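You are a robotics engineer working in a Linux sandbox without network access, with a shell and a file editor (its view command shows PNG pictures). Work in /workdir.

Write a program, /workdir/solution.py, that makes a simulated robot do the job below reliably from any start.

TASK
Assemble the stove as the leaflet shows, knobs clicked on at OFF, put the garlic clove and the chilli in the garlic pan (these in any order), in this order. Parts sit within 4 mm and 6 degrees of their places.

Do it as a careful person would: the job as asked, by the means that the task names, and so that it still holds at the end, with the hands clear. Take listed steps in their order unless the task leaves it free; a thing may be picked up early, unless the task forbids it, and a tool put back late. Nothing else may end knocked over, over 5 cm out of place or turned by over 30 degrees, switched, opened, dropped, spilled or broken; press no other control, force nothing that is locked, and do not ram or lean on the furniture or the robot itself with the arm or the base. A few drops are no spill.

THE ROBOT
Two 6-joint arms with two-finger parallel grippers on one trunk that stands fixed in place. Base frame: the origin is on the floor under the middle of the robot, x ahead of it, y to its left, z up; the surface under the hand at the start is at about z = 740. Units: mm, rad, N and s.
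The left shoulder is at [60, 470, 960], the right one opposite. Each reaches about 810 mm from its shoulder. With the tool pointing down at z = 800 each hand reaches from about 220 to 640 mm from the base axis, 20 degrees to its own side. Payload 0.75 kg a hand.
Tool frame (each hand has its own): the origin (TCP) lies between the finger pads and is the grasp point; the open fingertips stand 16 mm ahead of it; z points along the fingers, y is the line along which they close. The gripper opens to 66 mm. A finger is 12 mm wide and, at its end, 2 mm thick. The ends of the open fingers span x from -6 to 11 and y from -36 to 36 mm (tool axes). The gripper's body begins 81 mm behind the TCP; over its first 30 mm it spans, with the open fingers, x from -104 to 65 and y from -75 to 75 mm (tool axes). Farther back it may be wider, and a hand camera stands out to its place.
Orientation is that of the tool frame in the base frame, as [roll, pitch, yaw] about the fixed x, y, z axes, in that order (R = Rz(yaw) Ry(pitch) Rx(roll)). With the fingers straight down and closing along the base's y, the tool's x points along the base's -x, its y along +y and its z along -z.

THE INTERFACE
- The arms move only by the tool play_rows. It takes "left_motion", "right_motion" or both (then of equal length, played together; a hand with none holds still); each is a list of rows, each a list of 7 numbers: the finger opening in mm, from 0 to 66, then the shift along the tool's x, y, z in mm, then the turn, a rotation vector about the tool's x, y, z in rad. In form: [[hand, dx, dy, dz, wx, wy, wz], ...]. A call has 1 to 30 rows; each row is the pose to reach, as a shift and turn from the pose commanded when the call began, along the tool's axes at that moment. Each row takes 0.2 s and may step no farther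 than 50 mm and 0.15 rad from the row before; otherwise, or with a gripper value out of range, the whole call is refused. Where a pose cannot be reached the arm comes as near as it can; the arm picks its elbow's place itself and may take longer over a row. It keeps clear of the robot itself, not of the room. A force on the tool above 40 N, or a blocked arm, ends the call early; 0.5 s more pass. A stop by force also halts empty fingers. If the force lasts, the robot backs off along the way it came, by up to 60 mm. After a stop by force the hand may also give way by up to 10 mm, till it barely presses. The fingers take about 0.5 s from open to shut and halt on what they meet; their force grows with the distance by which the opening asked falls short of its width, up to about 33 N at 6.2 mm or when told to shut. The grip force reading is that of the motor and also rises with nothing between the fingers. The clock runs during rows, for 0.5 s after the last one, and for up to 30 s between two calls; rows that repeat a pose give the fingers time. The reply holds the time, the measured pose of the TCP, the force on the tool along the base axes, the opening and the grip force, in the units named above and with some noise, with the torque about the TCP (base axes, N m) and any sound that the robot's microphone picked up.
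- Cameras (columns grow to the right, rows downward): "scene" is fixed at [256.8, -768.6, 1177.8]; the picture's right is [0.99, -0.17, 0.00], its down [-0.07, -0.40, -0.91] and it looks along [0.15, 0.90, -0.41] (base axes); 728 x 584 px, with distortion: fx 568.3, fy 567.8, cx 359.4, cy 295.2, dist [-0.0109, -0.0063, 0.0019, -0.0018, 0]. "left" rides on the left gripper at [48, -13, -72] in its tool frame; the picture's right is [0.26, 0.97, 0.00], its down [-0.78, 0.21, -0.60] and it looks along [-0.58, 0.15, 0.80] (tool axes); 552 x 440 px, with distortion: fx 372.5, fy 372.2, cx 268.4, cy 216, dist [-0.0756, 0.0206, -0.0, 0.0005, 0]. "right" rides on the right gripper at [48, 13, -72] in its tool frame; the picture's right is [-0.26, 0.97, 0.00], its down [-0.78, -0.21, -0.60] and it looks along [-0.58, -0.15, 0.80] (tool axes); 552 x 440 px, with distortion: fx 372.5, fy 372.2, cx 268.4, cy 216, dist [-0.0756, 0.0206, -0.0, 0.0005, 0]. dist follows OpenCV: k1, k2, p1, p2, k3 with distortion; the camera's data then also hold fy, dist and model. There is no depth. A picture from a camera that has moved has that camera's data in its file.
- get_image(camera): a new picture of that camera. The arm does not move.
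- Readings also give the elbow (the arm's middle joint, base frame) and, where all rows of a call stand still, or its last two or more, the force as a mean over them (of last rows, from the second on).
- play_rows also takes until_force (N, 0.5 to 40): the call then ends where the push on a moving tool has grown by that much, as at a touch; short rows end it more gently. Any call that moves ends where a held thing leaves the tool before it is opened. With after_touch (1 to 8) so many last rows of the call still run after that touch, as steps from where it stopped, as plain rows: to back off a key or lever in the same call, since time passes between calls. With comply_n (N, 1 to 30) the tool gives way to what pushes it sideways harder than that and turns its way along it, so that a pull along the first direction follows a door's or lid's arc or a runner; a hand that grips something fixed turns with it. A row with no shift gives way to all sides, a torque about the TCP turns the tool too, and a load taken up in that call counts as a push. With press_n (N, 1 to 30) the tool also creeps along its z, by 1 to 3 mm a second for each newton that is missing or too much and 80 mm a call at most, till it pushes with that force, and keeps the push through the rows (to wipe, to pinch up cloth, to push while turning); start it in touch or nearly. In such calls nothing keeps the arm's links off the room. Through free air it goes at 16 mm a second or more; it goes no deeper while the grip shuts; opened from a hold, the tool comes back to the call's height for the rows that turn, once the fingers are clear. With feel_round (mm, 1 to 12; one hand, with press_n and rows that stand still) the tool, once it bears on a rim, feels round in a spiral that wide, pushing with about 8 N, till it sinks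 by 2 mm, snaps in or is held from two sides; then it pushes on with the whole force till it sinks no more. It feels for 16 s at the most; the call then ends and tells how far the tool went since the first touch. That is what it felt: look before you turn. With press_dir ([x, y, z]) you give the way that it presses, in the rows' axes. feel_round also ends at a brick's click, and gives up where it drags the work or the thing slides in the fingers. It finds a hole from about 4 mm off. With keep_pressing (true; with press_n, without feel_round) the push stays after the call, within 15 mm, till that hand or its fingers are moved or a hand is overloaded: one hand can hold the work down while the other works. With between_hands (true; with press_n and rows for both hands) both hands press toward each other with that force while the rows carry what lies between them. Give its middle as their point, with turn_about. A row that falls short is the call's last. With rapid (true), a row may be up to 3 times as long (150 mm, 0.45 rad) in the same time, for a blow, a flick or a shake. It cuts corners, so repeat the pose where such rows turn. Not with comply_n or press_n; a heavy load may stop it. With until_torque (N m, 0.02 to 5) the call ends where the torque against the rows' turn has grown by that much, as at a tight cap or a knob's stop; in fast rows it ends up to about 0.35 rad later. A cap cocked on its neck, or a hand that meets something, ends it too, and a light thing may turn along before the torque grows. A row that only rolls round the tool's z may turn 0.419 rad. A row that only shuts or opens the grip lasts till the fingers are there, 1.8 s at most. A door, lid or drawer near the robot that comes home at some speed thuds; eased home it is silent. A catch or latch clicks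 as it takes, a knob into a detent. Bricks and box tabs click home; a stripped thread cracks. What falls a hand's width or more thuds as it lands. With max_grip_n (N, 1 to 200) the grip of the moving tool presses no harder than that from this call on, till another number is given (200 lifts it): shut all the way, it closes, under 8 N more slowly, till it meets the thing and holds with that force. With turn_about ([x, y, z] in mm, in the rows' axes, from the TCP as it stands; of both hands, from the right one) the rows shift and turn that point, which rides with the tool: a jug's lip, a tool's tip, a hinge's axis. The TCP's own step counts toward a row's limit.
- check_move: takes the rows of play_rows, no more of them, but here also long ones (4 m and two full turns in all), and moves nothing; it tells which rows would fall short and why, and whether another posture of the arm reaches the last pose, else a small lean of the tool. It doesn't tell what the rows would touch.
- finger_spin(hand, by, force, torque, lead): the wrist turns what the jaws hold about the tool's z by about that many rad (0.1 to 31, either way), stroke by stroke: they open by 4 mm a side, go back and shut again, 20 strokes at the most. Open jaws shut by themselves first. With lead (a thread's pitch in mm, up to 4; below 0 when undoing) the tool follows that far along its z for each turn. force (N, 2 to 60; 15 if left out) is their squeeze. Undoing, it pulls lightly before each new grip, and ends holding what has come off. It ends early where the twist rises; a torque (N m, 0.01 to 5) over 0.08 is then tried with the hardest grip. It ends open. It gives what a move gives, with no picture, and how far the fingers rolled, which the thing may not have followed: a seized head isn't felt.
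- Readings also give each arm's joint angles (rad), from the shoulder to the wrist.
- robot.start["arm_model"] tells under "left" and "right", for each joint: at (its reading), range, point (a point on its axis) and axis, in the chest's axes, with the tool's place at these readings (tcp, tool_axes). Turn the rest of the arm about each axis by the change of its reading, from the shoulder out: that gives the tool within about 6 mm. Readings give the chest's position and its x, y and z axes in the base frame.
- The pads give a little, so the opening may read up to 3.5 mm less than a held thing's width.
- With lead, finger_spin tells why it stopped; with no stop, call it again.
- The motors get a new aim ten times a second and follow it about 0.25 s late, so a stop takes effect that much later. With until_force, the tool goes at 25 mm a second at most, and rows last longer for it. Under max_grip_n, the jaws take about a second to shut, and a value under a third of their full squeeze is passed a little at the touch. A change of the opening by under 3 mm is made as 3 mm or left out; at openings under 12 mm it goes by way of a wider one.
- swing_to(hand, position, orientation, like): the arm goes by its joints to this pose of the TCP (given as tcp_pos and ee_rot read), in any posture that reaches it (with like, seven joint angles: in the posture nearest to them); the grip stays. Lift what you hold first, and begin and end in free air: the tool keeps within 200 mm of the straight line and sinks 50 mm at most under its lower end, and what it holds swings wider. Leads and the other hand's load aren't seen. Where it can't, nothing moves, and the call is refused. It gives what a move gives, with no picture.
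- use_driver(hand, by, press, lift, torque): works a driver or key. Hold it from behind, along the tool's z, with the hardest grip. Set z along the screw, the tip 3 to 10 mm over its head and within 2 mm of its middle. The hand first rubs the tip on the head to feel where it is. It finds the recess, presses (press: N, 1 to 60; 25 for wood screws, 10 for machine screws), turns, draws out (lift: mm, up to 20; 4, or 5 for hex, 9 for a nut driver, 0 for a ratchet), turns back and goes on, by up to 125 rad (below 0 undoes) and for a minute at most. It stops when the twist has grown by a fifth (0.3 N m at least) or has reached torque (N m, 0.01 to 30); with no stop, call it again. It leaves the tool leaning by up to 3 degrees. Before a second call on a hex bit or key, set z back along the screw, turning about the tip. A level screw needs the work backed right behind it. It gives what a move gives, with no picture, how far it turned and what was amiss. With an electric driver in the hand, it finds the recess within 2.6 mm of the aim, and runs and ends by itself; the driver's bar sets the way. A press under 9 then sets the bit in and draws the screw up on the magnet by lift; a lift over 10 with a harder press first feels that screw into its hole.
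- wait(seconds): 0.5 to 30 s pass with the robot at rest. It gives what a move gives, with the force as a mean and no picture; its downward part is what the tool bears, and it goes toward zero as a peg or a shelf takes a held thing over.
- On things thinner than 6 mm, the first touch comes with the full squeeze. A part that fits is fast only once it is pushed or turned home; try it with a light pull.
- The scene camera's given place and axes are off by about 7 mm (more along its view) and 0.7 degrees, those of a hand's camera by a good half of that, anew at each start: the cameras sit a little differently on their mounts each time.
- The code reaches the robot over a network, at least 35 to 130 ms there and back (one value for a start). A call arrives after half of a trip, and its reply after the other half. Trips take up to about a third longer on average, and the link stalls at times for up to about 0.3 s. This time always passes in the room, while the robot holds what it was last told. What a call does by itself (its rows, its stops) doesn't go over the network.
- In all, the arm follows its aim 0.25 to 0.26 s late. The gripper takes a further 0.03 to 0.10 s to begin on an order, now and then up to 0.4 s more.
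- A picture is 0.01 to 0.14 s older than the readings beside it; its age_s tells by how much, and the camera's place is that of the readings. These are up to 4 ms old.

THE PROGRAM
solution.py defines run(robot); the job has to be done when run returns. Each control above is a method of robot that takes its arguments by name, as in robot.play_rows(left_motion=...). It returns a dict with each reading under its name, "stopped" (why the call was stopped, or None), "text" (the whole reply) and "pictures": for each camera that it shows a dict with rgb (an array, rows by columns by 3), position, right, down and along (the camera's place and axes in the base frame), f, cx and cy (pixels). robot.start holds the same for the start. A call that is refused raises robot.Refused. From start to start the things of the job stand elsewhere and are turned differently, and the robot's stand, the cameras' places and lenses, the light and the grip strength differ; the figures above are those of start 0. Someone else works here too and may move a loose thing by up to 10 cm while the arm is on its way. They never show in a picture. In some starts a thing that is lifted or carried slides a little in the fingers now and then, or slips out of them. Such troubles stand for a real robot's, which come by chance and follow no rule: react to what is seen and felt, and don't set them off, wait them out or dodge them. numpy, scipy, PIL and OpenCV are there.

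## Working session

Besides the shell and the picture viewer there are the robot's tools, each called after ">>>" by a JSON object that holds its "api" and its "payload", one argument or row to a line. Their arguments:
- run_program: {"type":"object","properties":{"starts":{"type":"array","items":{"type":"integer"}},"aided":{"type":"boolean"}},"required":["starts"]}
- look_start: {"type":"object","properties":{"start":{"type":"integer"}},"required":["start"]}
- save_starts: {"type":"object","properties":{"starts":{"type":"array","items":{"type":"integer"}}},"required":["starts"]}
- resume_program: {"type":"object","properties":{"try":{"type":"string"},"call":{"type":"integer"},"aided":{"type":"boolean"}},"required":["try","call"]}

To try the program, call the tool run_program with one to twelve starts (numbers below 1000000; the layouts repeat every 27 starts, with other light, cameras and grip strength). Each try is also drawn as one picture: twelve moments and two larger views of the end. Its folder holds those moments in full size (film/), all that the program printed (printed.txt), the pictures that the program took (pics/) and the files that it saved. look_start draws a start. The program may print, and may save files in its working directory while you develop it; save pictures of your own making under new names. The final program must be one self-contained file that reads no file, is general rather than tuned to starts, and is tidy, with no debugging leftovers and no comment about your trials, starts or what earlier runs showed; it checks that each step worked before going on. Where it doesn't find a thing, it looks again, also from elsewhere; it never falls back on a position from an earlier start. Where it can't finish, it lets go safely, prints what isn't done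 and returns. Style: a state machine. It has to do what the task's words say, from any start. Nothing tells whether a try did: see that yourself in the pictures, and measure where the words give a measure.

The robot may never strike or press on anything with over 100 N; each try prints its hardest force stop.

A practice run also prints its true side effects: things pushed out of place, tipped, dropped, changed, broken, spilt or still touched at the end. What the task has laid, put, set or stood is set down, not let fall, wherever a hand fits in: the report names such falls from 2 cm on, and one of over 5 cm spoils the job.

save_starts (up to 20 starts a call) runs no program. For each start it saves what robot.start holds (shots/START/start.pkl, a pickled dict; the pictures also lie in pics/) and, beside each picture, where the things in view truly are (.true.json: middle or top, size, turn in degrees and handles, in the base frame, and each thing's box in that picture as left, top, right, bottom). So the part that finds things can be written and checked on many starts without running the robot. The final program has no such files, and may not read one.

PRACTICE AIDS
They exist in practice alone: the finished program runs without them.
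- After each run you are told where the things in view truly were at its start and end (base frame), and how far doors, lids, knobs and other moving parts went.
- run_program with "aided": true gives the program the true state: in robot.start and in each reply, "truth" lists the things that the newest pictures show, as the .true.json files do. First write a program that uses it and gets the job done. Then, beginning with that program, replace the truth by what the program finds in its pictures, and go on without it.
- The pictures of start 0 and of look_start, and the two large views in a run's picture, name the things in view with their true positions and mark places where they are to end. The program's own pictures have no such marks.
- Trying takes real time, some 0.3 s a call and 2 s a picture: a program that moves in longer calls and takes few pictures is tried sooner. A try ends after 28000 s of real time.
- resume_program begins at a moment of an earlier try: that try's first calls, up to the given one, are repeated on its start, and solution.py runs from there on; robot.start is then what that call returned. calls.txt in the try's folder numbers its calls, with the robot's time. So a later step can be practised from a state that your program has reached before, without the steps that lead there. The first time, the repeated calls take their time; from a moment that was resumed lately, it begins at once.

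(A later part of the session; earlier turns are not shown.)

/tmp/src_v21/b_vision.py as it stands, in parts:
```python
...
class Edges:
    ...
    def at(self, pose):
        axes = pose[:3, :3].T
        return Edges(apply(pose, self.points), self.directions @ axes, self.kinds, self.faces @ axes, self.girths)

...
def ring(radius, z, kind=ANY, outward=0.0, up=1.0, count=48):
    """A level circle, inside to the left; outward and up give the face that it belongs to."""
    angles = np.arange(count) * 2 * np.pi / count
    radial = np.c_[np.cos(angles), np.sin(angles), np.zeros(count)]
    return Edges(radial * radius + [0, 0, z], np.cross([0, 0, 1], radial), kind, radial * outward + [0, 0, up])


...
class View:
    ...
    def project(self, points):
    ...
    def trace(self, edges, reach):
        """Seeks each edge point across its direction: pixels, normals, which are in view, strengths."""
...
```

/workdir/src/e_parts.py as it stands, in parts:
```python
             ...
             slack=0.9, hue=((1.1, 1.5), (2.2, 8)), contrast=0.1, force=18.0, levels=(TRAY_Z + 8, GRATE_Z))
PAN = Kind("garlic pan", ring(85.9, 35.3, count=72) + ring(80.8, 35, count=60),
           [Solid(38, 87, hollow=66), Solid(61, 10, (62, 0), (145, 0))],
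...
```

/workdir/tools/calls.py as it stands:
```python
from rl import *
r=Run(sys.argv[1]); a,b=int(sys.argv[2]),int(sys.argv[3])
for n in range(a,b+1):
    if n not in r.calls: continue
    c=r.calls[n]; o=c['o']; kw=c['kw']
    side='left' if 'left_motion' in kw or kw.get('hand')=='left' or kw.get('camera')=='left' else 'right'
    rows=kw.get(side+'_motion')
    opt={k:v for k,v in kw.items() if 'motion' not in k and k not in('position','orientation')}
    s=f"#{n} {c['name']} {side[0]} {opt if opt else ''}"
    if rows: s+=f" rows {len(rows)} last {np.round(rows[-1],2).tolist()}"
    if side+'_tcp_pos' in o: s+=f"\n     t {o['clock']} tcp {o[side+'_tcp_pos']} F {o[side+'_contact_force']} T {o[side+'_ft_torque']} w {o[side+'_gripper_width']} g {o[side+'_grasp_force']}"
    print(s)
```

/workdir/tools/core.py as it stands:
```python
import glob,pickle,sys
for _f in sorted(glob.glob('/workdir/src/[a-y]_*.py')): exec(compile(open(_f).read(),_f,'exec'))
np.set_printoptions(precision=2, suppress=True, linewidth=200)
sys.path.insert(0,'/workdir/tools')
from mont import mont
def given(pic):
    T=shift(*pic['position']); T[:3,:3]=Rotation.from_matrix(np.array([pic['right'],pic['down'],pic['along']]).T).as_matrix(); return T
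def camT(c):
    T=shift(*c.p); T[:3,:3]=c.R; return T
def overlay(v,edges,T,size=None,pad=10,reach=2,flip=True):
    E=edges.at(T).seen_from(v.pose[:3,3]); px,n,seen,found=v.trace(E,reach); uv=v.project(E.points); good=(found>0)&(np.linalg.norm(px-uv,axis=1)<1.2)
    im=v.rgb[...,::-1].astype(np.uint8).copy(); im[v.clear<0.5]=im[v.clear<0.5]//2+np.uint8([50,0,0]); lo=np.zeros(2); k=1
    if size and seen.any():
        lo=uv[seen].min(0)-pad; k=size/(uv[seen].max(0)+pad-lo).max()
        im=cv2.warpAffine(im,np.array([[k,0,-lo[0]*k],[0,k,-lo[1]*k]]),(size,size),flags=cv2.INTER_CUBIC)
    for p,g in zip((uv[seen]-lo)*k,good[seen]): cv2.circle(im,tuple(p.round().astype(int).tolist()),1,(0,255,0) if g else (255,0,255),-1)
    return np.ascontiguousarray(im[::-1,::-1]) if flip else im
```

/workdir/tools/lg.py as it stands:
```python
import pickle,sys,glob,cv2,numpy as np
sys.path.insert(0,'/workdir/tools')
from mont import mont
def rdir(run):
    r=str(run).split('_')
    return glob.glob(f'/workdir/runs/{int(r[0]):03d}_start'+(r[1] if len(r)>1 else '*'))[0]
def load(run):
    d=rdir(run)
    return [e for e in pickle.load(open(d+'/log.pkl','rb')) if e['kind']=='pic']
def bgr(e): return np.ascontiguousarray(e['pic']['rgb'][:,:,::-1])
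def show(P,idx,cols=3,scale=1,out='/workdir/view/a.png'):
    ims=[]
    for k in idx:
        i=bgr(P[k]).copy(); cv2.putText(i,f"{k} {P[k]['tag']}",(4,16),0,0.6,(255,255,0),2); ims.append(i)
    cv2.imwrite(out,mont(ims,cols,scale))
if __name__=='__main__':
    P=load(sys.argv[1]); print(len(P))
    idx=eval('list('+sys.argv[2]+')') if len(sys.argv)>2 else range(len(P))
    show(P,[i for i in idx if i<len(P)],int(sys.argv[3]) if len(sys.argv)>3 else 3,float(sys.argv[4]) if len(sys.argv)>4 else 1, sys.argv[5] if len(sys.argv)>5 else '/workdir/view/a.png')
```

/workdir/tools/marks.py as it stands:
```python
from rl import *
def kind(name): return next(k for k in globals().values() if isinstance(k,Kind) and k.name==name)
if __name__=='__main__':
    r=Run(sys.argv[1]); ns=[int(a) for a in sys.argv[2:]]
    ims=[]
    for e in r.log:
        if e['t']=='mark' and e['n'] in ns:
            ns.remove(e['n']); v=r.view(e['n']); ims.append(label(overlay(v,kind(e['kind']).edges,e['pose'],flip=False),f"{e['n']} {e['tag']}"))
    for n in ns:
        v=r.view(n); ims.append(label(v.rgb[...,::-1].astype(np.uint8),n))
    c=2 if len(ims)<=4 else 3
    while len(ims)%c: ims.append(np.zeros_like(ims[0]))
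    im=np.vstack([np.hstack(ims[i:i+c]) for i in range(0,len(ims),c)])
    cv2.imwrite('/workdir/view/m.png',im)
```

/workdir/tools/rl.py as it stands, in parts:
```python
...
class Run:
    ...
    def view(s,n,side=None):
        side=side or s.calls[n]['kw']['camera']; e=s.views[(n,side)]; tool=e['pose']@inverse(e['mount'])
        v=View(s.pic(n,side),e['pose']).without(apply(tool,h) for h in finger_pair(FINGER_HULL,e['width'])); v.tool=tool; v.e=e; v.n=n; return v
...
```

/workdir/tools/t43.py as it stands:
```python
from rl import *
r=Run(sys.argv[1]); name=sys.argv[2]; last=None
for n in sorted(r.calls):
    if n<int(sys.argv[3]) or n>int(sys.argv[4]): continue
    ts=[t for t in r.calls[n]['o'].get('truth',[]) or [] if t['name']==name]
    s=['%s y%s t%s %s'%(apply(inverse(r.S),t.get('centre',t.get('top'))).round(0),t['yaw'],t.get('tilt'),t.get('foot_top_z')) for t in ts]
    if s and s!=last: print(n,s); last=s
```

```bash
cd /workdir/runs; for s in 6 8 38 43; do echo == $s; awk '/PLAN pan on the small/,/PLAN garlic/' 021_start$s/out.txt | cut -c1-170; done
```

```text
== 6
#573 t=1088 PLAN pan on the small burner try 1 left cost 2.0 tilt 30 from (276.4 -4.9 739.2|-0.2 0.0 -94) to (35.0 -130.0 844.0|0.0 0.0 -125)
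   #575 track d[0. 0. 0.] 1.00 (276.8 -4.1 739.4|-0.3 0.3 -94) was (-0.4 -0.9 -0.3|-0.2 0.0 0) T(277 -5 744| -94)
   #578 grasp CARRY w 3.1 33.3 (-0.1 0.2 0.2|-0.0 -0.0 -0)
   #581 load d[0. 0. 0.] 0.88  slid (-7.4 1.9 -5.3|3.9 2.6 2) at (40.7 -128.0 924.3|-0.0 -5.3 -123) T(40 -130 928| -122) w 2.8
     #582 bring 68: (-0.9 -0.3 66.9|-0.1 -0.2 0) [1.0, -0.3, -1.2]
     #583 bring 50: (0.1 -1.4 49.0|-0.2 -0.1 -0) [1.3, -0.9, -2.7]
     #584 bring 37: (-0.3 -1.6 37.1|-0.0 -0.0 -0) [0.4, -0.5, -1.1]
   #585 load d[0. 0. 0.] 0.88  slid (-7.0 1.9 -2.4|3.4 1.0 2) at (35.4 -130.6 878.3|-2.6 -2.6 -125) T(35 -132 879| -124) w 2.8
     #589 bring 34: (-0.0 -1.4 34.0|-0.3 -0.0 -0) [3.2, -0.7, -3.6]
     #590 bring 4: (0.6 -2.5 9.2|-0.1 0.8 0) [0.1, 0.7, 2.5]
     #591 bring 0: (1.8 -3.3 8.1|-0.2 0.9 1) [-1.5, 1.3, 4.8]
   #595 track d[-0.   0.1  0. ] 0.97 (34.9 -133.2 844.4|-0.0 -0.1 -124) was (1.8 -0.1 -0.4|0.0 0.0 -0) T(36 -134 848| -124)
   #597 track d[0.  0.1 0. ] 0.95 (34.9 -134.0 844.2|0.0 -0.1 -125) was (0.1 0.8 0.2|-0.0 -0.1 0) T(36 -134 848| -124)
#598 RELOCATE False (361.6 243.1 0.0|0.0 0.0 6)
   CHECK FAILED PLAN 1.26
#605 t=1147 PLAN pan on the small burner try 2 left cost 1.6 tilt 29 from (35.1 -133.5 843.8|-0.4 0.2 -125) to (35.0 -130.0 844.0|0.0 0.0 -125)
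   #607 track d[0. 0. 0.] 1.00 (36.0 -133.5 842.8|-0.2 0.3 -125) was (-0.9 -0.0 1.0|-0.4 0.2 0) T(36 -134 848| -124)
   #612 grasp CARRY w 3.7 33.3 (-1.0 0.8 1.1|0.2 -0.5 -0)
   #615 load d[0. 0. 0.] 0.73  slid (-3.6 -3.3 -9.7|7.5 2.3 -2) at (31.7 -127.6 918.9|-1.7 -8.0 -127) T(32 -127 929| -126) w 3.7
     #617 bring 67: (-1.8 -4.3 67.3|-0.1 0.0 -0) [-2.8, 2.0, -5.3]
     #618 bring 49: (-0.8 -5.0 47.7|-0.1 0.0 -0) [0.2, -0.2, -1.5]
     #619 bring 37: (-1.9 -4.6 36.6|0.2 0.0 -0) [1.1, -1.1, -2.3]
   #620 load d[0. 0. 0.] 0.80  slid (-4.8 -3.2 -3.1|3.1 -0.1 -2) at (34.8 -130.4 876.8|-1.2 -2.6 -125) T(34 -131 880| -124) w 3.7
     #624 bring 34: (-0.1 -1.1 34.0|-0.1 -0.1 0) [3.1, -1.0, -4.6]
     #625 bring 4: (0.9 -2.4 6.3|-0.1 0.3 0) [1.7, -0.8, -0.6]
     #626 bring 0: (1.4 -2.2 4.0|-0.2 0.5 0) [-0.3, 0.0, 1.2]
   #630 track d[0. 0. 0.] 0.96 (35.4 -131.3 844.2|-0.1 -0.0 -125) was (1.0 -0.9 -0.2|0.0 0.0 -0) T(36 -132 848| -124)
   CHECK done 0.50
#630 t=1191 PLAN garlic clove in the pan try 1 right cost 2.0 tilt 0 from (61.6 -496.2 744.1|-0.1 0.0 -22) to (-120.0 -185.0 810.0|0.0 0.0 0)
== 8
#510 t=1000 PLAN pan on the small burner try 1 left cost 2.1 tilt 29 from (289.1 -22.0 739.6|-0.1 0.1 -91) to (35.0 -130.0 844.0|0.0 0.0 -125)
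   #512 track d[0. 0. 0.] 1.00 (289.2 -20.8 739.6|-0.4 0.2 -91) was (-0.1 -1.2 -0.1|-0.1 0.1 0) T(289 -23 744| -91)
   #518 grasp CARRY w 2.9 33.2 (-0.1 0.0 0.0|-0.1 0.1 0)
   #521 load d[0. 0. 0.] 1.00  slid (-1.6 -4.2 -4.5|3.2 2.7 -1) at (32.8 -128.8 925.2|0.2 -4.9 -127) T(33 -128 928| -127) w 2.7
     #523 bring 69: (0.5 -1.5 67.1|-0.1 -0.1 -0) [2.9, -0.7, -6.0]
     #524 bring 51: (0.7 -0.9 49.1|-0.1 -0.2 0) [0.5, -0.5, -1.7]
     #525 bring 37: (0.1 -1.4 37.1|-0.1 -0.1 0) [-1.5, -0.5, -1.4]
   #526 load d[0. 0. 0.] 0.99  slid (-1.6 -5.7 -3.4|3.4 3.2 -2) at (34.1 -128.7 877.3|0.1 -4.6 -126) T(35 -128 879| -125) w 2.7
     #527 bring 34: (-0.5 -1.9 33.6|0.2 0.3 -0) [0.7, -1.0, -1.6]
     #528 bring 4: (0.8 -2.7 9.6|-0.2 0.5 -0) [-0.2, 1.4, 3.2]
     #529 bring 0: (1.1 -3.0 8.7|-0.2 1.0 -0) [-1.9, -0.5, 4.1]
   #533 track d[-0.   0.1 -0. ] 0.97 (37.2 -130.9 844.1|-0.1 -0.0 -125) was (-1.1 -2.1 -0.1|0.0 0.0 -0) T(37 -131 848| -125)
   #535 track d[-0.2  0.1 -0.1] 0.93 (37.2 -131.4 844.1|-0.0 0.1 -126) was (-0.0 0.5 0.1|-0.1 -0.0 1) T(37 -131 848| -125)
   CHECK done 0.91
#535 t=1043 PLAN garlic clove in the pan try 1 right cost 2.7 tilt 9 from (74.9 -477.9 744.1|-0.1 0.0 -24) to (-120.0 -185.0 810.0|0.0 0.0 30)
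== 38
#528 t=1044 PLAN pan on the small burner try 1 left cost 2.3 tilt 30 from (280.3 4.2 739.8|-0.1 0.3 -91) to (35.0 -130.0 844.0|0.0 0.0 -125)
   #530 track d[0. 0. 0.] 1.00 (280.6 5.8 740.2|-0.3 0.5 -91) was (-0.3 -1.6 -0.4|-0.1 0.3 0) T(280 8 744| -90)
   #533 grasp CARRY w 3.5 33.3 (0.6 -0.3 -0.8|-0.1 0.4 0)
   #536 load d[0. 0. 0.] 0.90  slid (-5.9 -2.5 -7.3|3.9 4.4 0) at (35.4 -125.5 923.9|1.0 -6.3 -125) T(38 -127 927| -122) w 2.8
     #537 bring 68: (-1.1 -0.1 67.3|0.1 -0.2 -0) [7.7, -2.1, -4.3]
     #539 bring 50: (-0.9 -2.6 48.7|0.1 -0.2 0) [7.3, -1.5, -4.8]
     #541 bring 37: (-1.8 -1.4 36.6|0.2 -0.1 0) [-6.6, 1.9, -3.7]
   #542 load d[0. 0. 0.] 0.95  slid (-5.4 -5.3 -5.6|3.3 5.2 -1) at (31.3 -128.9 876.5|-0.5 -4.6 -126) T(36 -132 878| -122) w 2.8
     #545 bring 34: (-0.5 -2.0 34.0|-0.3 -0.1 -0) [-1.2, 1.7, -5.2]
     #546 bring 4: (1.9 -3.3 9.3|-0.1 0.8 0) [0.0, 0.9, 3.3]
     #547 bring 0: (2.3 -3.5 8.5|-0.4 1.0 0) [-0.6, 1.0, 4.3]
   #551 track d[-0.4  0.2 -0.2] 0.97 (41.8 -136.8 844.3|0.0 -0.2 -125) was (-4.4 3.3 -0.3|0.0 0.0 0) T(42 -136 848| -121)
   #553 track d[-0.3  0.4 -0. ] 0.94 (41.5 -137.0 844.2|-0.1 0.0 -125) was (0.2 0.2 0.1|0.0 -0.2 -0) T(42 -136 848| -121)
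#554 RELOCATE False (440.0 249.5 0.0|0.0 0.0 0)
   CHECK FAILED PLAN 3.43
#561 t=1128 PLAN pan on the small burner try 2 left cost 1.6 tilt 29 from (41.7 -136.9 844.2|-0.0 0.0 -125) to (35.0 -130.0 844.0|0.0 0.0 -125)
   #563 track d[0. 0. 0.] 1.00 (42.1 -135.6 843.6|0.1 0.4 -125) was (-0.4 -1.3 0.6|-0.0 0.0 0) T(42 -136 848| -121)
   #566 grasp CARRY w 3.0 32.6 (0.0 -0.2 0.2|0.2 -0.1 -0)
   #569 load d[0. 0. 0.] 0.90  slid (-0.4 -4.7 -4.0|2.9 1.1 -2) at (29.3 -128.1 924.8|-0.0 -3.4 -127) T(28 -126 928| -125) w 2.5
     #571 bring 67: (0.4 -0.9 64.6|0.1 -0.3 0) [5.6, -2.4, -4.5]
     #572 bring 49: (1.1 -1.6 48.8|0.1 -0.1 0) [0.4, -0.6, -2.1]
     #573 bring 37: (-0.0 -1.9 37.0|0.1 0.0 -0) [-0.3, -0.5, -2.0]
   #574 load d[0. 0. 0.] 0.91  slid (0.8 -6.8 -3.4|3.5 1.2 -4) at (32.9 -130.9 878.2|-0.5 -3.6 -126) T(35 -128 881| -123) w 2.8
     #575 bring 34: (-0.0 -1.3 34.3|0.0 -0.1 0) [1.6, 0.5, -1.8]
     #576 bring 4: (0.1 -2.8 8.4|-0.0 0.3 0) [0.3, 1.6, 2.7]
     #577 bring 0: (0.4 -3.2 7.2|-0.0 0.8 0) [-0.4, 1.8, 5.4]
   #581 track d[0. 0. 0.] 0.95 (37.7 -130.8 844.6|-0.1 -0.1 -125) was (-2.3 -2.4 -0.6|0.0 0.0 0) T(38 -129 848| -121)
   #583 track d[-0.3  0.3 -0.1] 0.95 (36.8 -130.6 844.4|-0.0 0.0 -125) was (0.9 -0.2 0.2|-0.1 -0.1 0) T(38 -129 848| -121)
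   CHECK done 0.84
#583 t=1164 PLAN garlic clove in the pan try 1 right cost 2.5 tilt 17 from (82.1 -467.6 744.4|-0.1 0.0 -21) to (-120.0 -185.0 810.0|0.0 0.0 15)
== 43
#557 t=1082 PLAN pan on the small burner try 1 left cost 2.3 tilt 29 from (250.6 -21.9 739.6|-0.0 -0.1 -89) to (35.0 -130.0 844.0|0.0 0.0 -125)
   #559 track d[0. 0. 0.] 1.00 (250.5 -20.5 739.5|-0.1 0.3 -89) was (0.1 -1.4 0.0|-0.0 -0.1 0) T(251 -22 744| -89)
   #562 grasp CARRY w 3.1 32.3 (0.5 -0.1 -0.9|0.2 -0.1 -0)
   #565 load d[0. 0. 0.] 0.93  slid (-4.6 -7.7 -5.3|2.8 1.7 -4) at (27.1 -125.4 926.6|-0.2 -4.0 -129) T(29 -129 928| -128) w 2.9
     #566 bring 69: (-0.8 -0.0 66.6|-0.2 -0.2 -1) [6.6, -3.3, -4.2]
     #570 bring 51: (-1.1 -0.7 50.4|0.2 -0.1 0) [2.2, -2.1, -5.3]
     #571 bring 37: (0.1 -1.2 38.3|-0.1 0.1 0) [-0.6, -0.9, -1.8]
   #572 load d[0. 0. 0.] 1.00  slid (-5.5 -7.4 -7.1|4.1 1.5 -4) at (36.2 -129.7 877.0|-2.4 -3.5 -125) T(38 -133 880| -124) w 2.9
     #577 bring 34: (-1.8 -1.8 34.4|0.1 0.1 -0) [-3.2, 0.9, -4.3]
     #578 bring 4: (0.7 -2.1 8.5|-0.1 0.7 0) [0.6, 1.3, 2.4]
     #579 bring 0: (1.2 -2.1 7.4|-0.0 0.8 0) [0.4, 0.4, 4.7]
   #583 track d[-0.2 -0.  -0. ] 0.97 (37.7 -133.6 844.0|-0.1 0.1 -125) was (-1.5 1.5 0.0|0.0 0.0 -0) T(38 -135 848| -124)
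   #585 track d[-0. -0. -0.] 0.91 (37.7 -134.4 843.8|-0.2 0.0 -125) was (0.0 0.8 0.2|-0.1 0.1 0) T(38 -135 848| -124)
#586 RELOCATE False (405.7 235.3 0.0|0.0 0.0 0)
   CHECK FAILED PLAN 1.79
#593 t=1170 PLAN pan on the small burner try 2 left cost 1.6 tilt 29 from (38.0 -134.0 843.2|-0.6 0.1 -124) to (35.0 -130.0 844.0|0.0 0.0 -125)
   #595 track d[0. 0. 0.] 1.00 (39.6 -133.4 842.5|-0.4 0.2 -124) was (-1.6 -0.6 0.7|-0.6 0.1 0) T(38 -135 848| -124)
   #601 grasp CARRY w 3.1 33.0 (0.9 -1.5 0.0|-0.2 0.2 -0)
   #604 load d[0. 0. 0.] 0.88  slid (1.6 -5.5 -7.2|3.1 1.8 -2) at (31.0 -130.7 922.2|-0.6 -4.0 -127) T(31 -127 928| -127) w 2.6
     #606 bring 65: (-0.7 -1.7 64.2|0.1 0.0 -0) [-0.1, 0.7, -4.8]
     #608 bring 47: (-0.5 -2.1 46.0|0.3 0.1 0) [2.1, -0.6, -7.1]
     #610 bring 37: (0.8 -2.4 36.9|0.1 -0.1 0) [-0.7, 0.3, -4.3]
   #611 load d[0. 0. 0.] 0.88  slid (1.9 -5.1 -7.7|2.9 1.7 -2) at (36.2 -131.6 876.6|-0.2 -3.4 -125) T(36 -128 883| -124) w 2.6
     #613 bring 34: (-0.4 -1.5 34.5|0.1 0.1 0) [2.3, -2.2, -3.1]
     #614 bring 4: (-1.0 -1.1 4.4|0.2 0.0 -0) [-0.1, 0.0, -1.6]
     #615 bring 0: (-0.6 -1.5 3.5|0.2 0.3 -0) [-1.7, 0.7, 1.1]
   #619 track d[-0.2  0.  -0. ] 0.87 (33.9 -125.6 844.1|-0.1 -0.0 -125) was (0.5 -5.9 -0.1|0.0 0.0 0) T(34 -126 848| -125)
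   #621 track d[0. 0. 0.] 0.96 (34.2 -126.2 844.0|-0.2 -0.1 -126) was (-0.3 0.6 0.1|-0.1 -0.0 1) T(34 -126 848| -125)
#622 RELOCATE False (405.7 235.3 0.0|0.0 0.0 0)
   CHECK FAILED PLAN 1.50
#629 t=1232 PLAN pan on the small burner try 3 left cost 1.7 tilt 28 from (34.2 -125.9 843.6|-0.4 -0.1 -126) to (35.0 -130.0 844.0|0.0 0.0 -125)
   #631 track d[0. 0. 0.] 1.00 (35.0 -125.0 842.9|-0.2 0.1 -126) was (-0.8 -0.9 0.8|-0.4 -0.1 0) T(34 -126 848| -125)
   #635 grasp CARRY w 3.1 33.8 (0.1 0.0 -0.3|0.2 -0.2 0)
   #638 load d[0. 0. 0.] 0.79  slid (-4.6 -2.9 -9.7|7.3 0.2 -1) at (35.4 -124.5 922.0|-3.7 -6.5 -126) T(39 -127 929| -122) w 2.6
     #640 bring 69: (-2.1 -3.8 67.5|0.3 -0.2 0) [2.8, -1.5, -5.7]
     #641 bring 51: (-1.8 -4.2 51.0|0.1 -0.1 -0) [-0.5, 0.4, -2.0]
     #642 bring 37: (-2.2 -3.4 36.0|-0.1 -0.1 0) [0.6, -0.9, -1.4]
   #643 load d[0. 0. 0.] 0.88  slid (-4.7 1.2 -1.2|0.1 1.4 2) at (37.6 -132.9 879.9|2.5 -1.5 -122) T(37 -133 878| -120) w 2.9
     #645 bring 34: (-0.1 -0.3 34.3|-0.0 -0.1 0) [-5.4, 2.4, -3.0]
     #646 bring 4: (0.6 -2.5 7.6|-0.2 0.5 0) [1.1, 0.5, 1.7]
     #647 bring 0: (0.7 -3.0 7.1|-0.3 0.9 0) [-0.3, 1.1, 2.9]
   #651 track d[-0.2  0.1 -0. ] 0.97 (35.0 -132.0 843.9|-0.1 0.0 -125) was (0.7 -1.0 0.1|0.0 0.0 -0) T(35 -133 848| -123)
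   #653 track d[0. 0. 0.] 0.94 (35.0 -132.7 844.2|-0.1 0.0 -124) was (-0.1 0.7 -0.3|-0.1 0.0 -1) T(35 -133 848| -123)
   CHECK done 0.81
#653 t=1274 PLAN garlic clove in the pan try 1 right cost 1.9 tilt 0 from (40.4 -475.4 744.2|-0.1 0.0 -23) to (-120.0 -185.0 810.0|0.0 0.0 0)
```

```bash
cd /workdir/tools; python marks.py 21_38 536 542 574 551; cp ../view/m.png ../view/m1.png; python marks.py 21_43 572 611 643 595
```

```text
(no output)
```

View /workdir/view/m1.png

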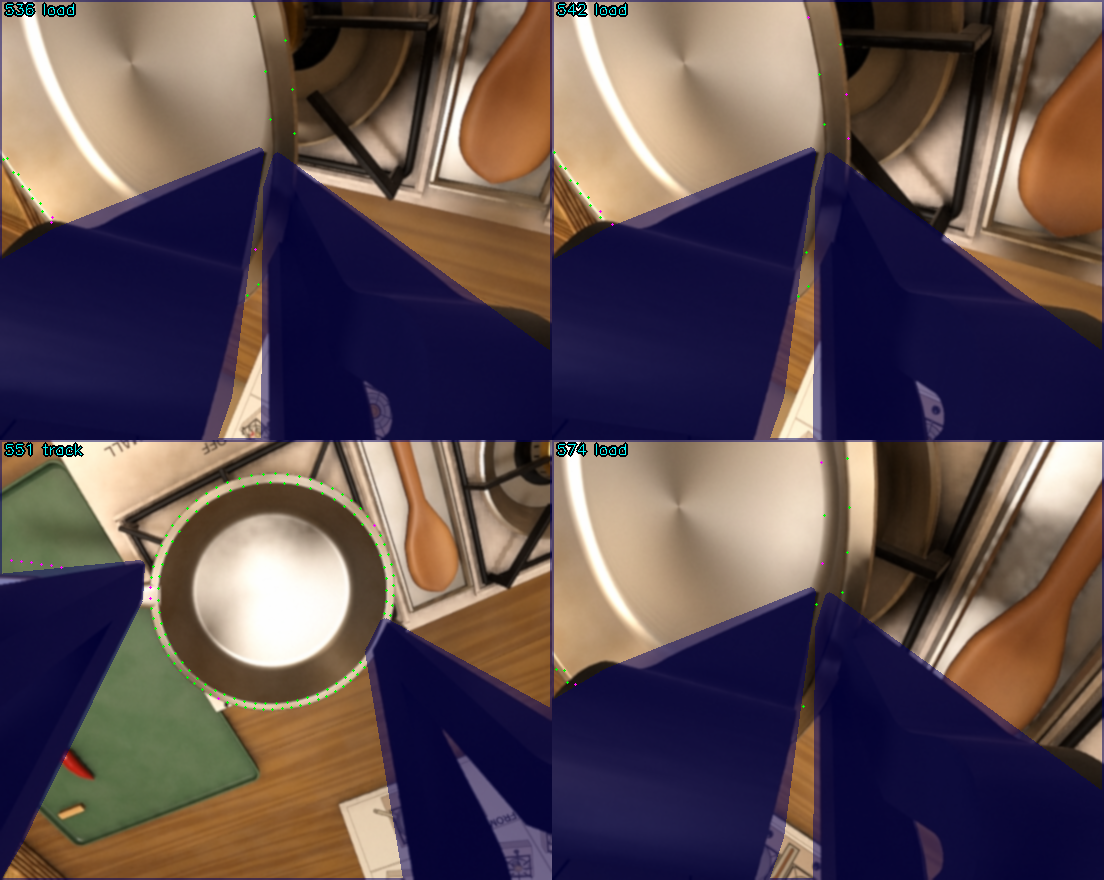

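```bash
cd /workdir/tools; cat > t60.py <<'E'
from rl import *
# unwrap the pan about its axis at floor height: radial profile for several views
rows=[]
for name in ['21_38','21_43','21_6','21_8']:
    r=Run(name)
    for e in r.log:
        if e['t']=='mark' and e['kind']=='garlic pan' and e['tag']=='track':
            v=r.view(e['n']); T=e['pose']
            best=[]
            for rad in np.arange(50,70,0.5):
                for z in (2,3,4,5,6,7,8):
                    E=ring(rad,z,count=90).at(T); px,n,seen,st=v.trace(E,1.0)
                    d=np.linalg.norm(px-v.project(E.points),axis=1)
                    best.append(((np.minimum(st,0.06)*(d<0.6)).sum()/max(seen.sum(),1)/0.06,rad,z,seen.sum()))
            best.sort(reverse=True); print(name,e['n'],[tuple(np.round(b,2)) for b in best[:5]].__repr__().replace('np.float64',''))
E
OMP_NUM_THREADS=1 python t60.py | cut -c1-220
```

```text
21_38 530 [((0.62), (61.5), (3.0), (39.0)), ((0.54), (63.0), (2.0), (39.0)), ((0.53), (60.0), (4.0), (40.0)), ((0.52), (59.0), (5.0), (39.0)), ((0.42), (58.5), (5.0), (39.0))]
21_38 551 [((0.66), (60.0), (8.0), (90.0)), ((0.58), (60.0), (7.0), (90.0)), ((0.48), (60.0), (6.0), (90.0)), ((0.42), (60.5), (7.0), (90.0)), ((0.41), (59.5), (8.0), (90.0))]
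21_38 553 [((0.53), (59.0), (3.0), (90.0)), ((0.51), (60.0), (8.0), (90.0)), ((0.49), (58.5), (4.0), (90.0)), ((0.48), (59.0), (4.0), (90.0)), ((0.45), (59.5), (2.0), (90.0))]
21_38 563 [((0.66), (59.0), (5.0), (40.0)), ((0.5), (63.0), (2.0), (41.0)), ((0.48), (60.0), (4.0), (39.0)), ((0.47), (66.0), (5.0), (39.0)), ((0.46), (58.5), (5.0), (41.0))]
21_38 581 [((0.66), (60.0), (8.0), (90.0)), ((0.56), (60.0), (7.0), (90.0)), ((0.48), (60.0), (6.0), (90.0)), ((0.44), (60.5), (7.0), (90.0)), ((0.41), (60.5), (6.0), (90.0))]
21_38 583 [((0.59), (59.0), (3.0), (90.0)), ((0.55), (59.0), (4.0), (90.0)), ((0.52), (58.5), (4.0), (90.0)), ((0.5), (60.0), (8.0), (90.0)), ((0.49), (59.5), (2.0), (90.0))]
21_38 673 [((0.69), (60.0), (8.0), (90.0)), ((0.59), (60.0), (7.0), (90.0)), ((0.51), (60.0), (6.0), (90.0)), ((0.42), (59.5), (8.0), (90.0)), ((0.41), (60.5), (6.0), (90.0))]
21_38 675 [((0.55), (59.0), (4.0), (90.0)), ((0.52), (59.0), (3.0), (90.0)), ((0.51), (58.5), (4.0), (90.0)), ((0.51), (60.0), (8.0), (90.0)), ((0.47), (59.5), (3.0), (90.0))]
21_43 559 [((0.57), (62.0), (2.0), (38.0)), ((0.53), (60.5), (3.0), (38.0)), ((0.5), (61.5), (2.0), (38.0)), ((0.47), (58.5), (4.0), (38.0)), ((0.46), (59.0), (4.0), (38.0))]
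21_43 583 [((0.5), (60.0), (8.0), (90.0)), ((0.39), (60.5), (7.0), (90.0)), ((0.38), (60.5), (8.0), (90.0)), ((0.38), (60.0), (7.0), (90.0)), ((0.36), (59.0), (3.0), (90.0))]
21_43 585 [((0.51), (60.0), (8.0), (90.0)), ((0.48), (60.5), (8.0), (90.0)), ((0.44), (60.5), (7.0), (90.0)), ((0.43), (59.0), (4.0), (90.0)), ((0.42), (58.5), (4.0), (90.0))]
21_43 595 [((0.9), (59.0), (5.0), (36.0)), ((0.61), (63.0), (2.0), (37.0)), ((0.58), (62.0), (3.0), (37.0)), ((0.58), (60.5), (4.0), (36.0)), ((0.54), (57.5), (6.0), (36.0))]
21_43 619 [((0.49), (59.5), (8.0), (90.0)), ((0.43), (60.0), (8.0), (90.0)), ((0.36), (60.0), (7.0), (90.0)), ((0.34), (60.5), (8.0), (90.0)), ((0.34), (59.0), (2.0), (90.0))]
21_43 621 [((0.57), (60.5), (8.0), (90.0)), ((0.46), (60.5), (7.0), (90.0)), ((0.39), (60.5), (6.0), (90.0)), ((0.37), (60.0), (8.0), (90.0)), ((0.31), (61.0), (8.0), (90.0))]
21_43 631 [((0.69), (62.0), (3.0), (37.0)), ((0.62), (59.0), (5.0), (36.0)), ((0.58), (62.5), (3.0), (37.0)), ((0.57), (63.5), (2.0), (38.0)), ((0.54), (64.0), (7.0), (35.0))]
21_43 651 [((0.44), (60.0), (8.0), (90.0)), ((0.39), (60.0), (7.0), (90.0)), ((0.34), (60.5), (7.0), (90.0)), ((0.33), (59.5), (8.0), (90.0)), ((0.32), (60.5), (8.0), (90.0))]
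21_43 653 [((0.53), (60.0), (8.0), (90.0)), ((0.47), (60.5), (8.0), (90.0)), ((0.44), (60.5), (7.0), (90.0)), ((0.41), (59.0), (4.0), (90.0)), ((0.38), (58.5), (4.0), (90.0))]
21_43 746 [((0.49), (60.0), (8.0), (90.0)), ((0.44), (60.5), (8.0), (90.0)), ((0.42), (60.0), (7.0), (90.0)), ((0.38), (60.5), (7.0), (90.0)), ((0.34), (61.0), (8.0), (90.0))]
21_6 575 [((0.59), (61.0), (3.0), (34.0)), ((0.57), (62.5), (2.0), (35.0)), ((0.49), (62.0), (2.0), (34.0)), ((0.44), (59.5), (4.0), (34.0)), ((0.42), (60.0), (4.0), (34.0))]
21_6 595 [((0.68), (60.0), (8.0), (90.0)), ((0.57), (60.0), (7.0), (90.0)), ((0.5), (60.0), (6.0), (90.0)), ((0.44), (60.5), (6.0), (90.0)), ((0.41), (59.5), (8.0), (90.0))]
21_6 597 [((0.51), (59.0), (3.0), (90.0)), ((0.48), (59.0), (4.0), (90.0)), ((0.43), (59.5), (2.0), (90.0)), ((0.42), (60.0), (8.0), (90.0)), ((0.41), (58.5), (5.0), (90.0))]
21_6 607 [((0.72), (59.0), (5.0), (33.0)), ((0.68), (62.0), (3.0), (34.0)), ((0.65), (63.5), (2.0), (33.0)), ((0.58), (62.5), (3.0), (34.0)), ((0.55), (61.0), (4.0), (33.0))]
21_6 630 [((0.67), (60.0), (8.0), (90.0)), ((0.57), (60.0), (7.0), (90.0)), ((0.5), (60.0), (6.0), (90.0)), ((0.46), (59.5), (8.0), (90.0)), ((0.41), (60.5), (6.0), (90.0))]
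21_6 725 [((0.66), (60.0), (8.0), (90.0)), ((0.54), (60.0), (7.0), (90.0)), ((0.5), (59.5), (8.0), (90.0)), ((0.47), (60.0), (6.0), (90.0)), ((0.37), (60.0), (5.0), (90.0))]
21_8 512 [((0.56), (61.0), (3.0), (36.0)), ((0.55), (62.0), (2.0), (37.0)), ((0.45), (59.5), (4.0), (36.0)), ((0.43), (62.5), (2.0), (37.0)), ((0.41), (59.0), (5.0), (36.0))]
21_8 533 [((0.61), (60.0), (8.0), (90.0)), ((0.56), (60.0), (7.0), (90.0)), ((0.48), (60.0), (6.0), (90.0)), ((0.38), (59.5), (8.0), (90.0)), ((0.36), (60.5), (6.0), (90.0))]
21_8 535 [((0.43), (60.5), (8.0), (90.0)), ((0.43), (60.0), (8.0), (90.0)), ((0.42), (60.5), (7.0), (90.0)), ((0.37), (60.5), (6.0), (90.0)), ((0.36), (59.5), (2.0), (90.0))]
21_8 636 [((0.59), (60.0), (8.0), (90.0)), ((0.56), (60.0), (7.0), (90.0)), ((0.51), (60.0), (6.0), (90.0)), ((0.44), (60.5), (7.0), (90.0)), ((0.4), (60.5), (6.0), (90.0))]
21_8 638 [((0.49), (60.0), (8.0), (90.0)), ((0.46), (60.5), (8.0), (90.0)), ((0.42), (59.5), (2.0), (90.0)), ((0.41), (60.5), (7.0), (90.0)), ((0.39), (60.5), (6.0), (90.0))]
```

```bash
cd /workdir/tools; python t43.py 21_38 "drip bowl" 130 137 | sed -e 's/\[.\[ *2[^,]*,[^,]*,//' | cut -c1-200; python calls.py 21_38 131 135 | cut -c1-160; python t43.py 21_43 "drip bowl" 130 137 | sed -e 's/\[.\[ *1[^,]*,[^,]*,//'| cut -c1-200;  python calls.py 21_43 131 135 | cut -c1-160; cat ../dev/part.py ../dev/dropper.py; python marks.py 21_38 128 136 138 155
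```

```text
130  '[ 34. 129. 821.] y-16.0 t12 [792.0, 851.0]']
131  '[ 35. 130. 815.] y-17.0 t7 [792.0, 837.0]']
132  '[ 35. 130. 813.] y-17.0 t6 [791.0, 835.0]']
133  '[ 35. 130. 810.] y-16.0 t4 [791.0, 829.0]']
134  '[ 37. 139. 810.] y-16.0 t4 [791.0, 830.0]']
#131 play_rows l  rows 4 last [0.0, -0.27, 13.24, 7.32, -0.01, -0.01, 0.0]
     t 341.4 tcp [490.4, 476.4, 833.5] F [-4.8, -2.8, 4.4] T [-0.48, 0.14, -0.04] w 8.8 g 33.2
#132 play_rows l  rows 2 last [0.0, 2.56, 2.01, 4.63, -0.0, 0.01, -0.0]
     t 342.4 tcp [490.3, 476.6, 830.5] F [-1.2, -1.1, 4.9] T [-0.49, 0.22, 0.04] w 9.0 g 33.1
#133 play_rows l {'max_grip_n': 200.0} rows 4 last [18.0, -3.04, -9.13, -3.18, 0.01, -0.01, 0.01]
     t 343.8 tcp [489.7, 477.3, 829.8] F [2.5, 0.1, -1.5] T [0.06, -0.02, -0.02] w 18.0 g 0.7
#134 play_rows l  rows 13 last [18.0, -3.51, 7.7, -62.25, -0.02, -0.0, 0.01]
     t 346.9 tcp [500.1, 519.3, 863.3] F [-1.0, -1.0, -1.5] T [0.0, -0.05, 0.05] w 18.0 g 0.1
#135 play_rows l  rows 11 last [66.0, 5.12, -149.6, 51.05, -0.69, 0.27, -0.15]
     t 349.7 tcp [463.1, 386.0, 932.1] F [6.2, -1.0, -0.6] T [-0.01, 0.1, -0.05] w 65.8 g 0.1
130  '[ 36. 130. 822.] y-18.0 t13 [792.0, 853.0]']
131  '[ 36. 129. 816.] y-18.0 t8 [791.0, 841.0]']
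132  '[ 36. 129. 814.] y-18.0 t7 [791.0, 838.0]']
133  '[ 36. 131. 811.] y-17.0 t4 [791.0, 831.0]']
134  '[ 37. 137. 809.] y-17.0 t3 [792.0, 827.0]']
#131 play_rows l  rows 4 last [0.0, 0.57, 16.14, 5.34, -0.01, -0.0, -0.0]
     t 348.9 tcp [466.6, 430.6, 841.5] F [-3.7, -1.1, 3.4] T [-0.44, 0.2, 0.03] w 8.6 g 33.6
#132 play_rows l  rows 2 last [0.0, 2.41, 2.07, 4.15, 0.01, 0.0, -0.01]
     t 350.0 tcp [467.0, 431.1, 838.8] F [-0.3, 0.1, 5.4] T [-0.45, 0.26, -0.11] w 8.6 g 32.8
#133 play_rows l {'max_grip_n': 200.0} rows 4 last [18.0, -1.43, -5.94, -3.08, 0.0, -0.0, 0.01]
     t 351.4 tcp [466.1, 431.8, 836.5] F [1.3, -0.2, -1.5] T [0.03, 0.0, -0.03] w 18.7 g 0.1
#134 play_rows l  rows 12 last [18.0, -0.48, 8.02, -59.71, -0.02, -0.0, 0.01]
     t 354.5 tcp [475.9, 475.1, 864.1] F [0.2, -0.6, -3.3] T [0.01, -0.12, 0.02] w 18.7 g 0.0
#135 play_rows l  rows 12 last [66.0, 13.2, -150.45, 48.49, -0.76, 0.26, -0.06]
     t 357.5 tcp [435.2, 345.6, 937.3] F [0.6, 0.2, -1.9] T [-0.05, -0.05, -0.04] w 65.6 g 0.1
MOST_TRIES = 4
def _missing(self):
    kinds = [step.kind for step in leaflet()]
    known = [thing.kind for thing in self.scene.things if thing.headed]
    return [kind for kind in dict.fromkeys(kinds) if known.count(kind) < kinds.count(kind)]
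Job.missing = _missing
def tweak(job): job.steps = [job.steps[k] for k in STEPS]
STEPS = [7, 11, 12, 13]
def tweak(job): job.steps = [job.steps[k] for k in (2, 3, 4, 5, 8, 9, 10, 12, 13, 0)]
def _missing(self):
    kinds = [step.kind for step in leaflet() if step.kind in TRAY_KINDS]
    known = [thing.kind for thing in self.scene.things if thing.headed]
    return [kind for kind in dict.fromkeys(kinds) if known.count(kind) < kinds.count(kind)]
Job.missing = _missing
RNG = np.random.default_rng(int(time.time()))
def carry(self):
    arm, step = self.arm, self.step; up = moved(arm.pose, (0, 0, 100)); arm.move(up)
    for _ in range(30):
        a = RNG.choice([-1, 1]) * RNG.uniform(0.5, 1.4); pose = up @ turn(y=a) if RNG.random() < 0.5 else up @ turn(x=a)
        if arm.reaches(pose) and self.scene.room([pose], HAND_BODY) > 10: arm.move(pose); break
    arm.grip(OPEN); self.held = None; step.done = True; self.scene.things.remove(step.thing); arm.move(up); self.robot.wait(seconds=1.0); self.robot.get_image(camera="scene")
    ts = [(apply(inverse(STOVE_T[0]), t["centre"]), t) for t in ROBOT.truth if t["name"] == step.kind.name]
    others = [t.pose[:3, 3] for t in self.scene.things if t.kind is step.kind] + DROPPED.get(step.kind, [])
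    p, t = max(ts, key=lambda a: min([np.linalg.norm((a[0] - o)[:2]) for o in others] + [99])); DROPPED.setdefault(step.kind, []).append(p)
    note("DROP", step.kind.name, "by %.0f" % np.degrees(a), p, "moved %.0f" % np.linalg.norm((p - up[:3, 3])[:2]), "tilt", t.get("tilt"))
    for where, distance, swing in ((up[:3, 3] * [1, 1, 0] + [0, 0, TRAY_Z], 280, 0), (p, 200, 0), (p, 200, 1.1), (p, 200, -1.1)):
        if self.look_at(where, distance, swing): LOG.append(dict(t="fallen", n=ROBOT.n, kind=step.kind.name, p=p, truth=t, wide=distance > 250))
    return State.PLAN
Job.carry = carry; DROPPED = {}
def seek(self): self.step.done = True; return State.PLAN
Job.seek = seek
Job.review = lambda self: State.FINISH
```

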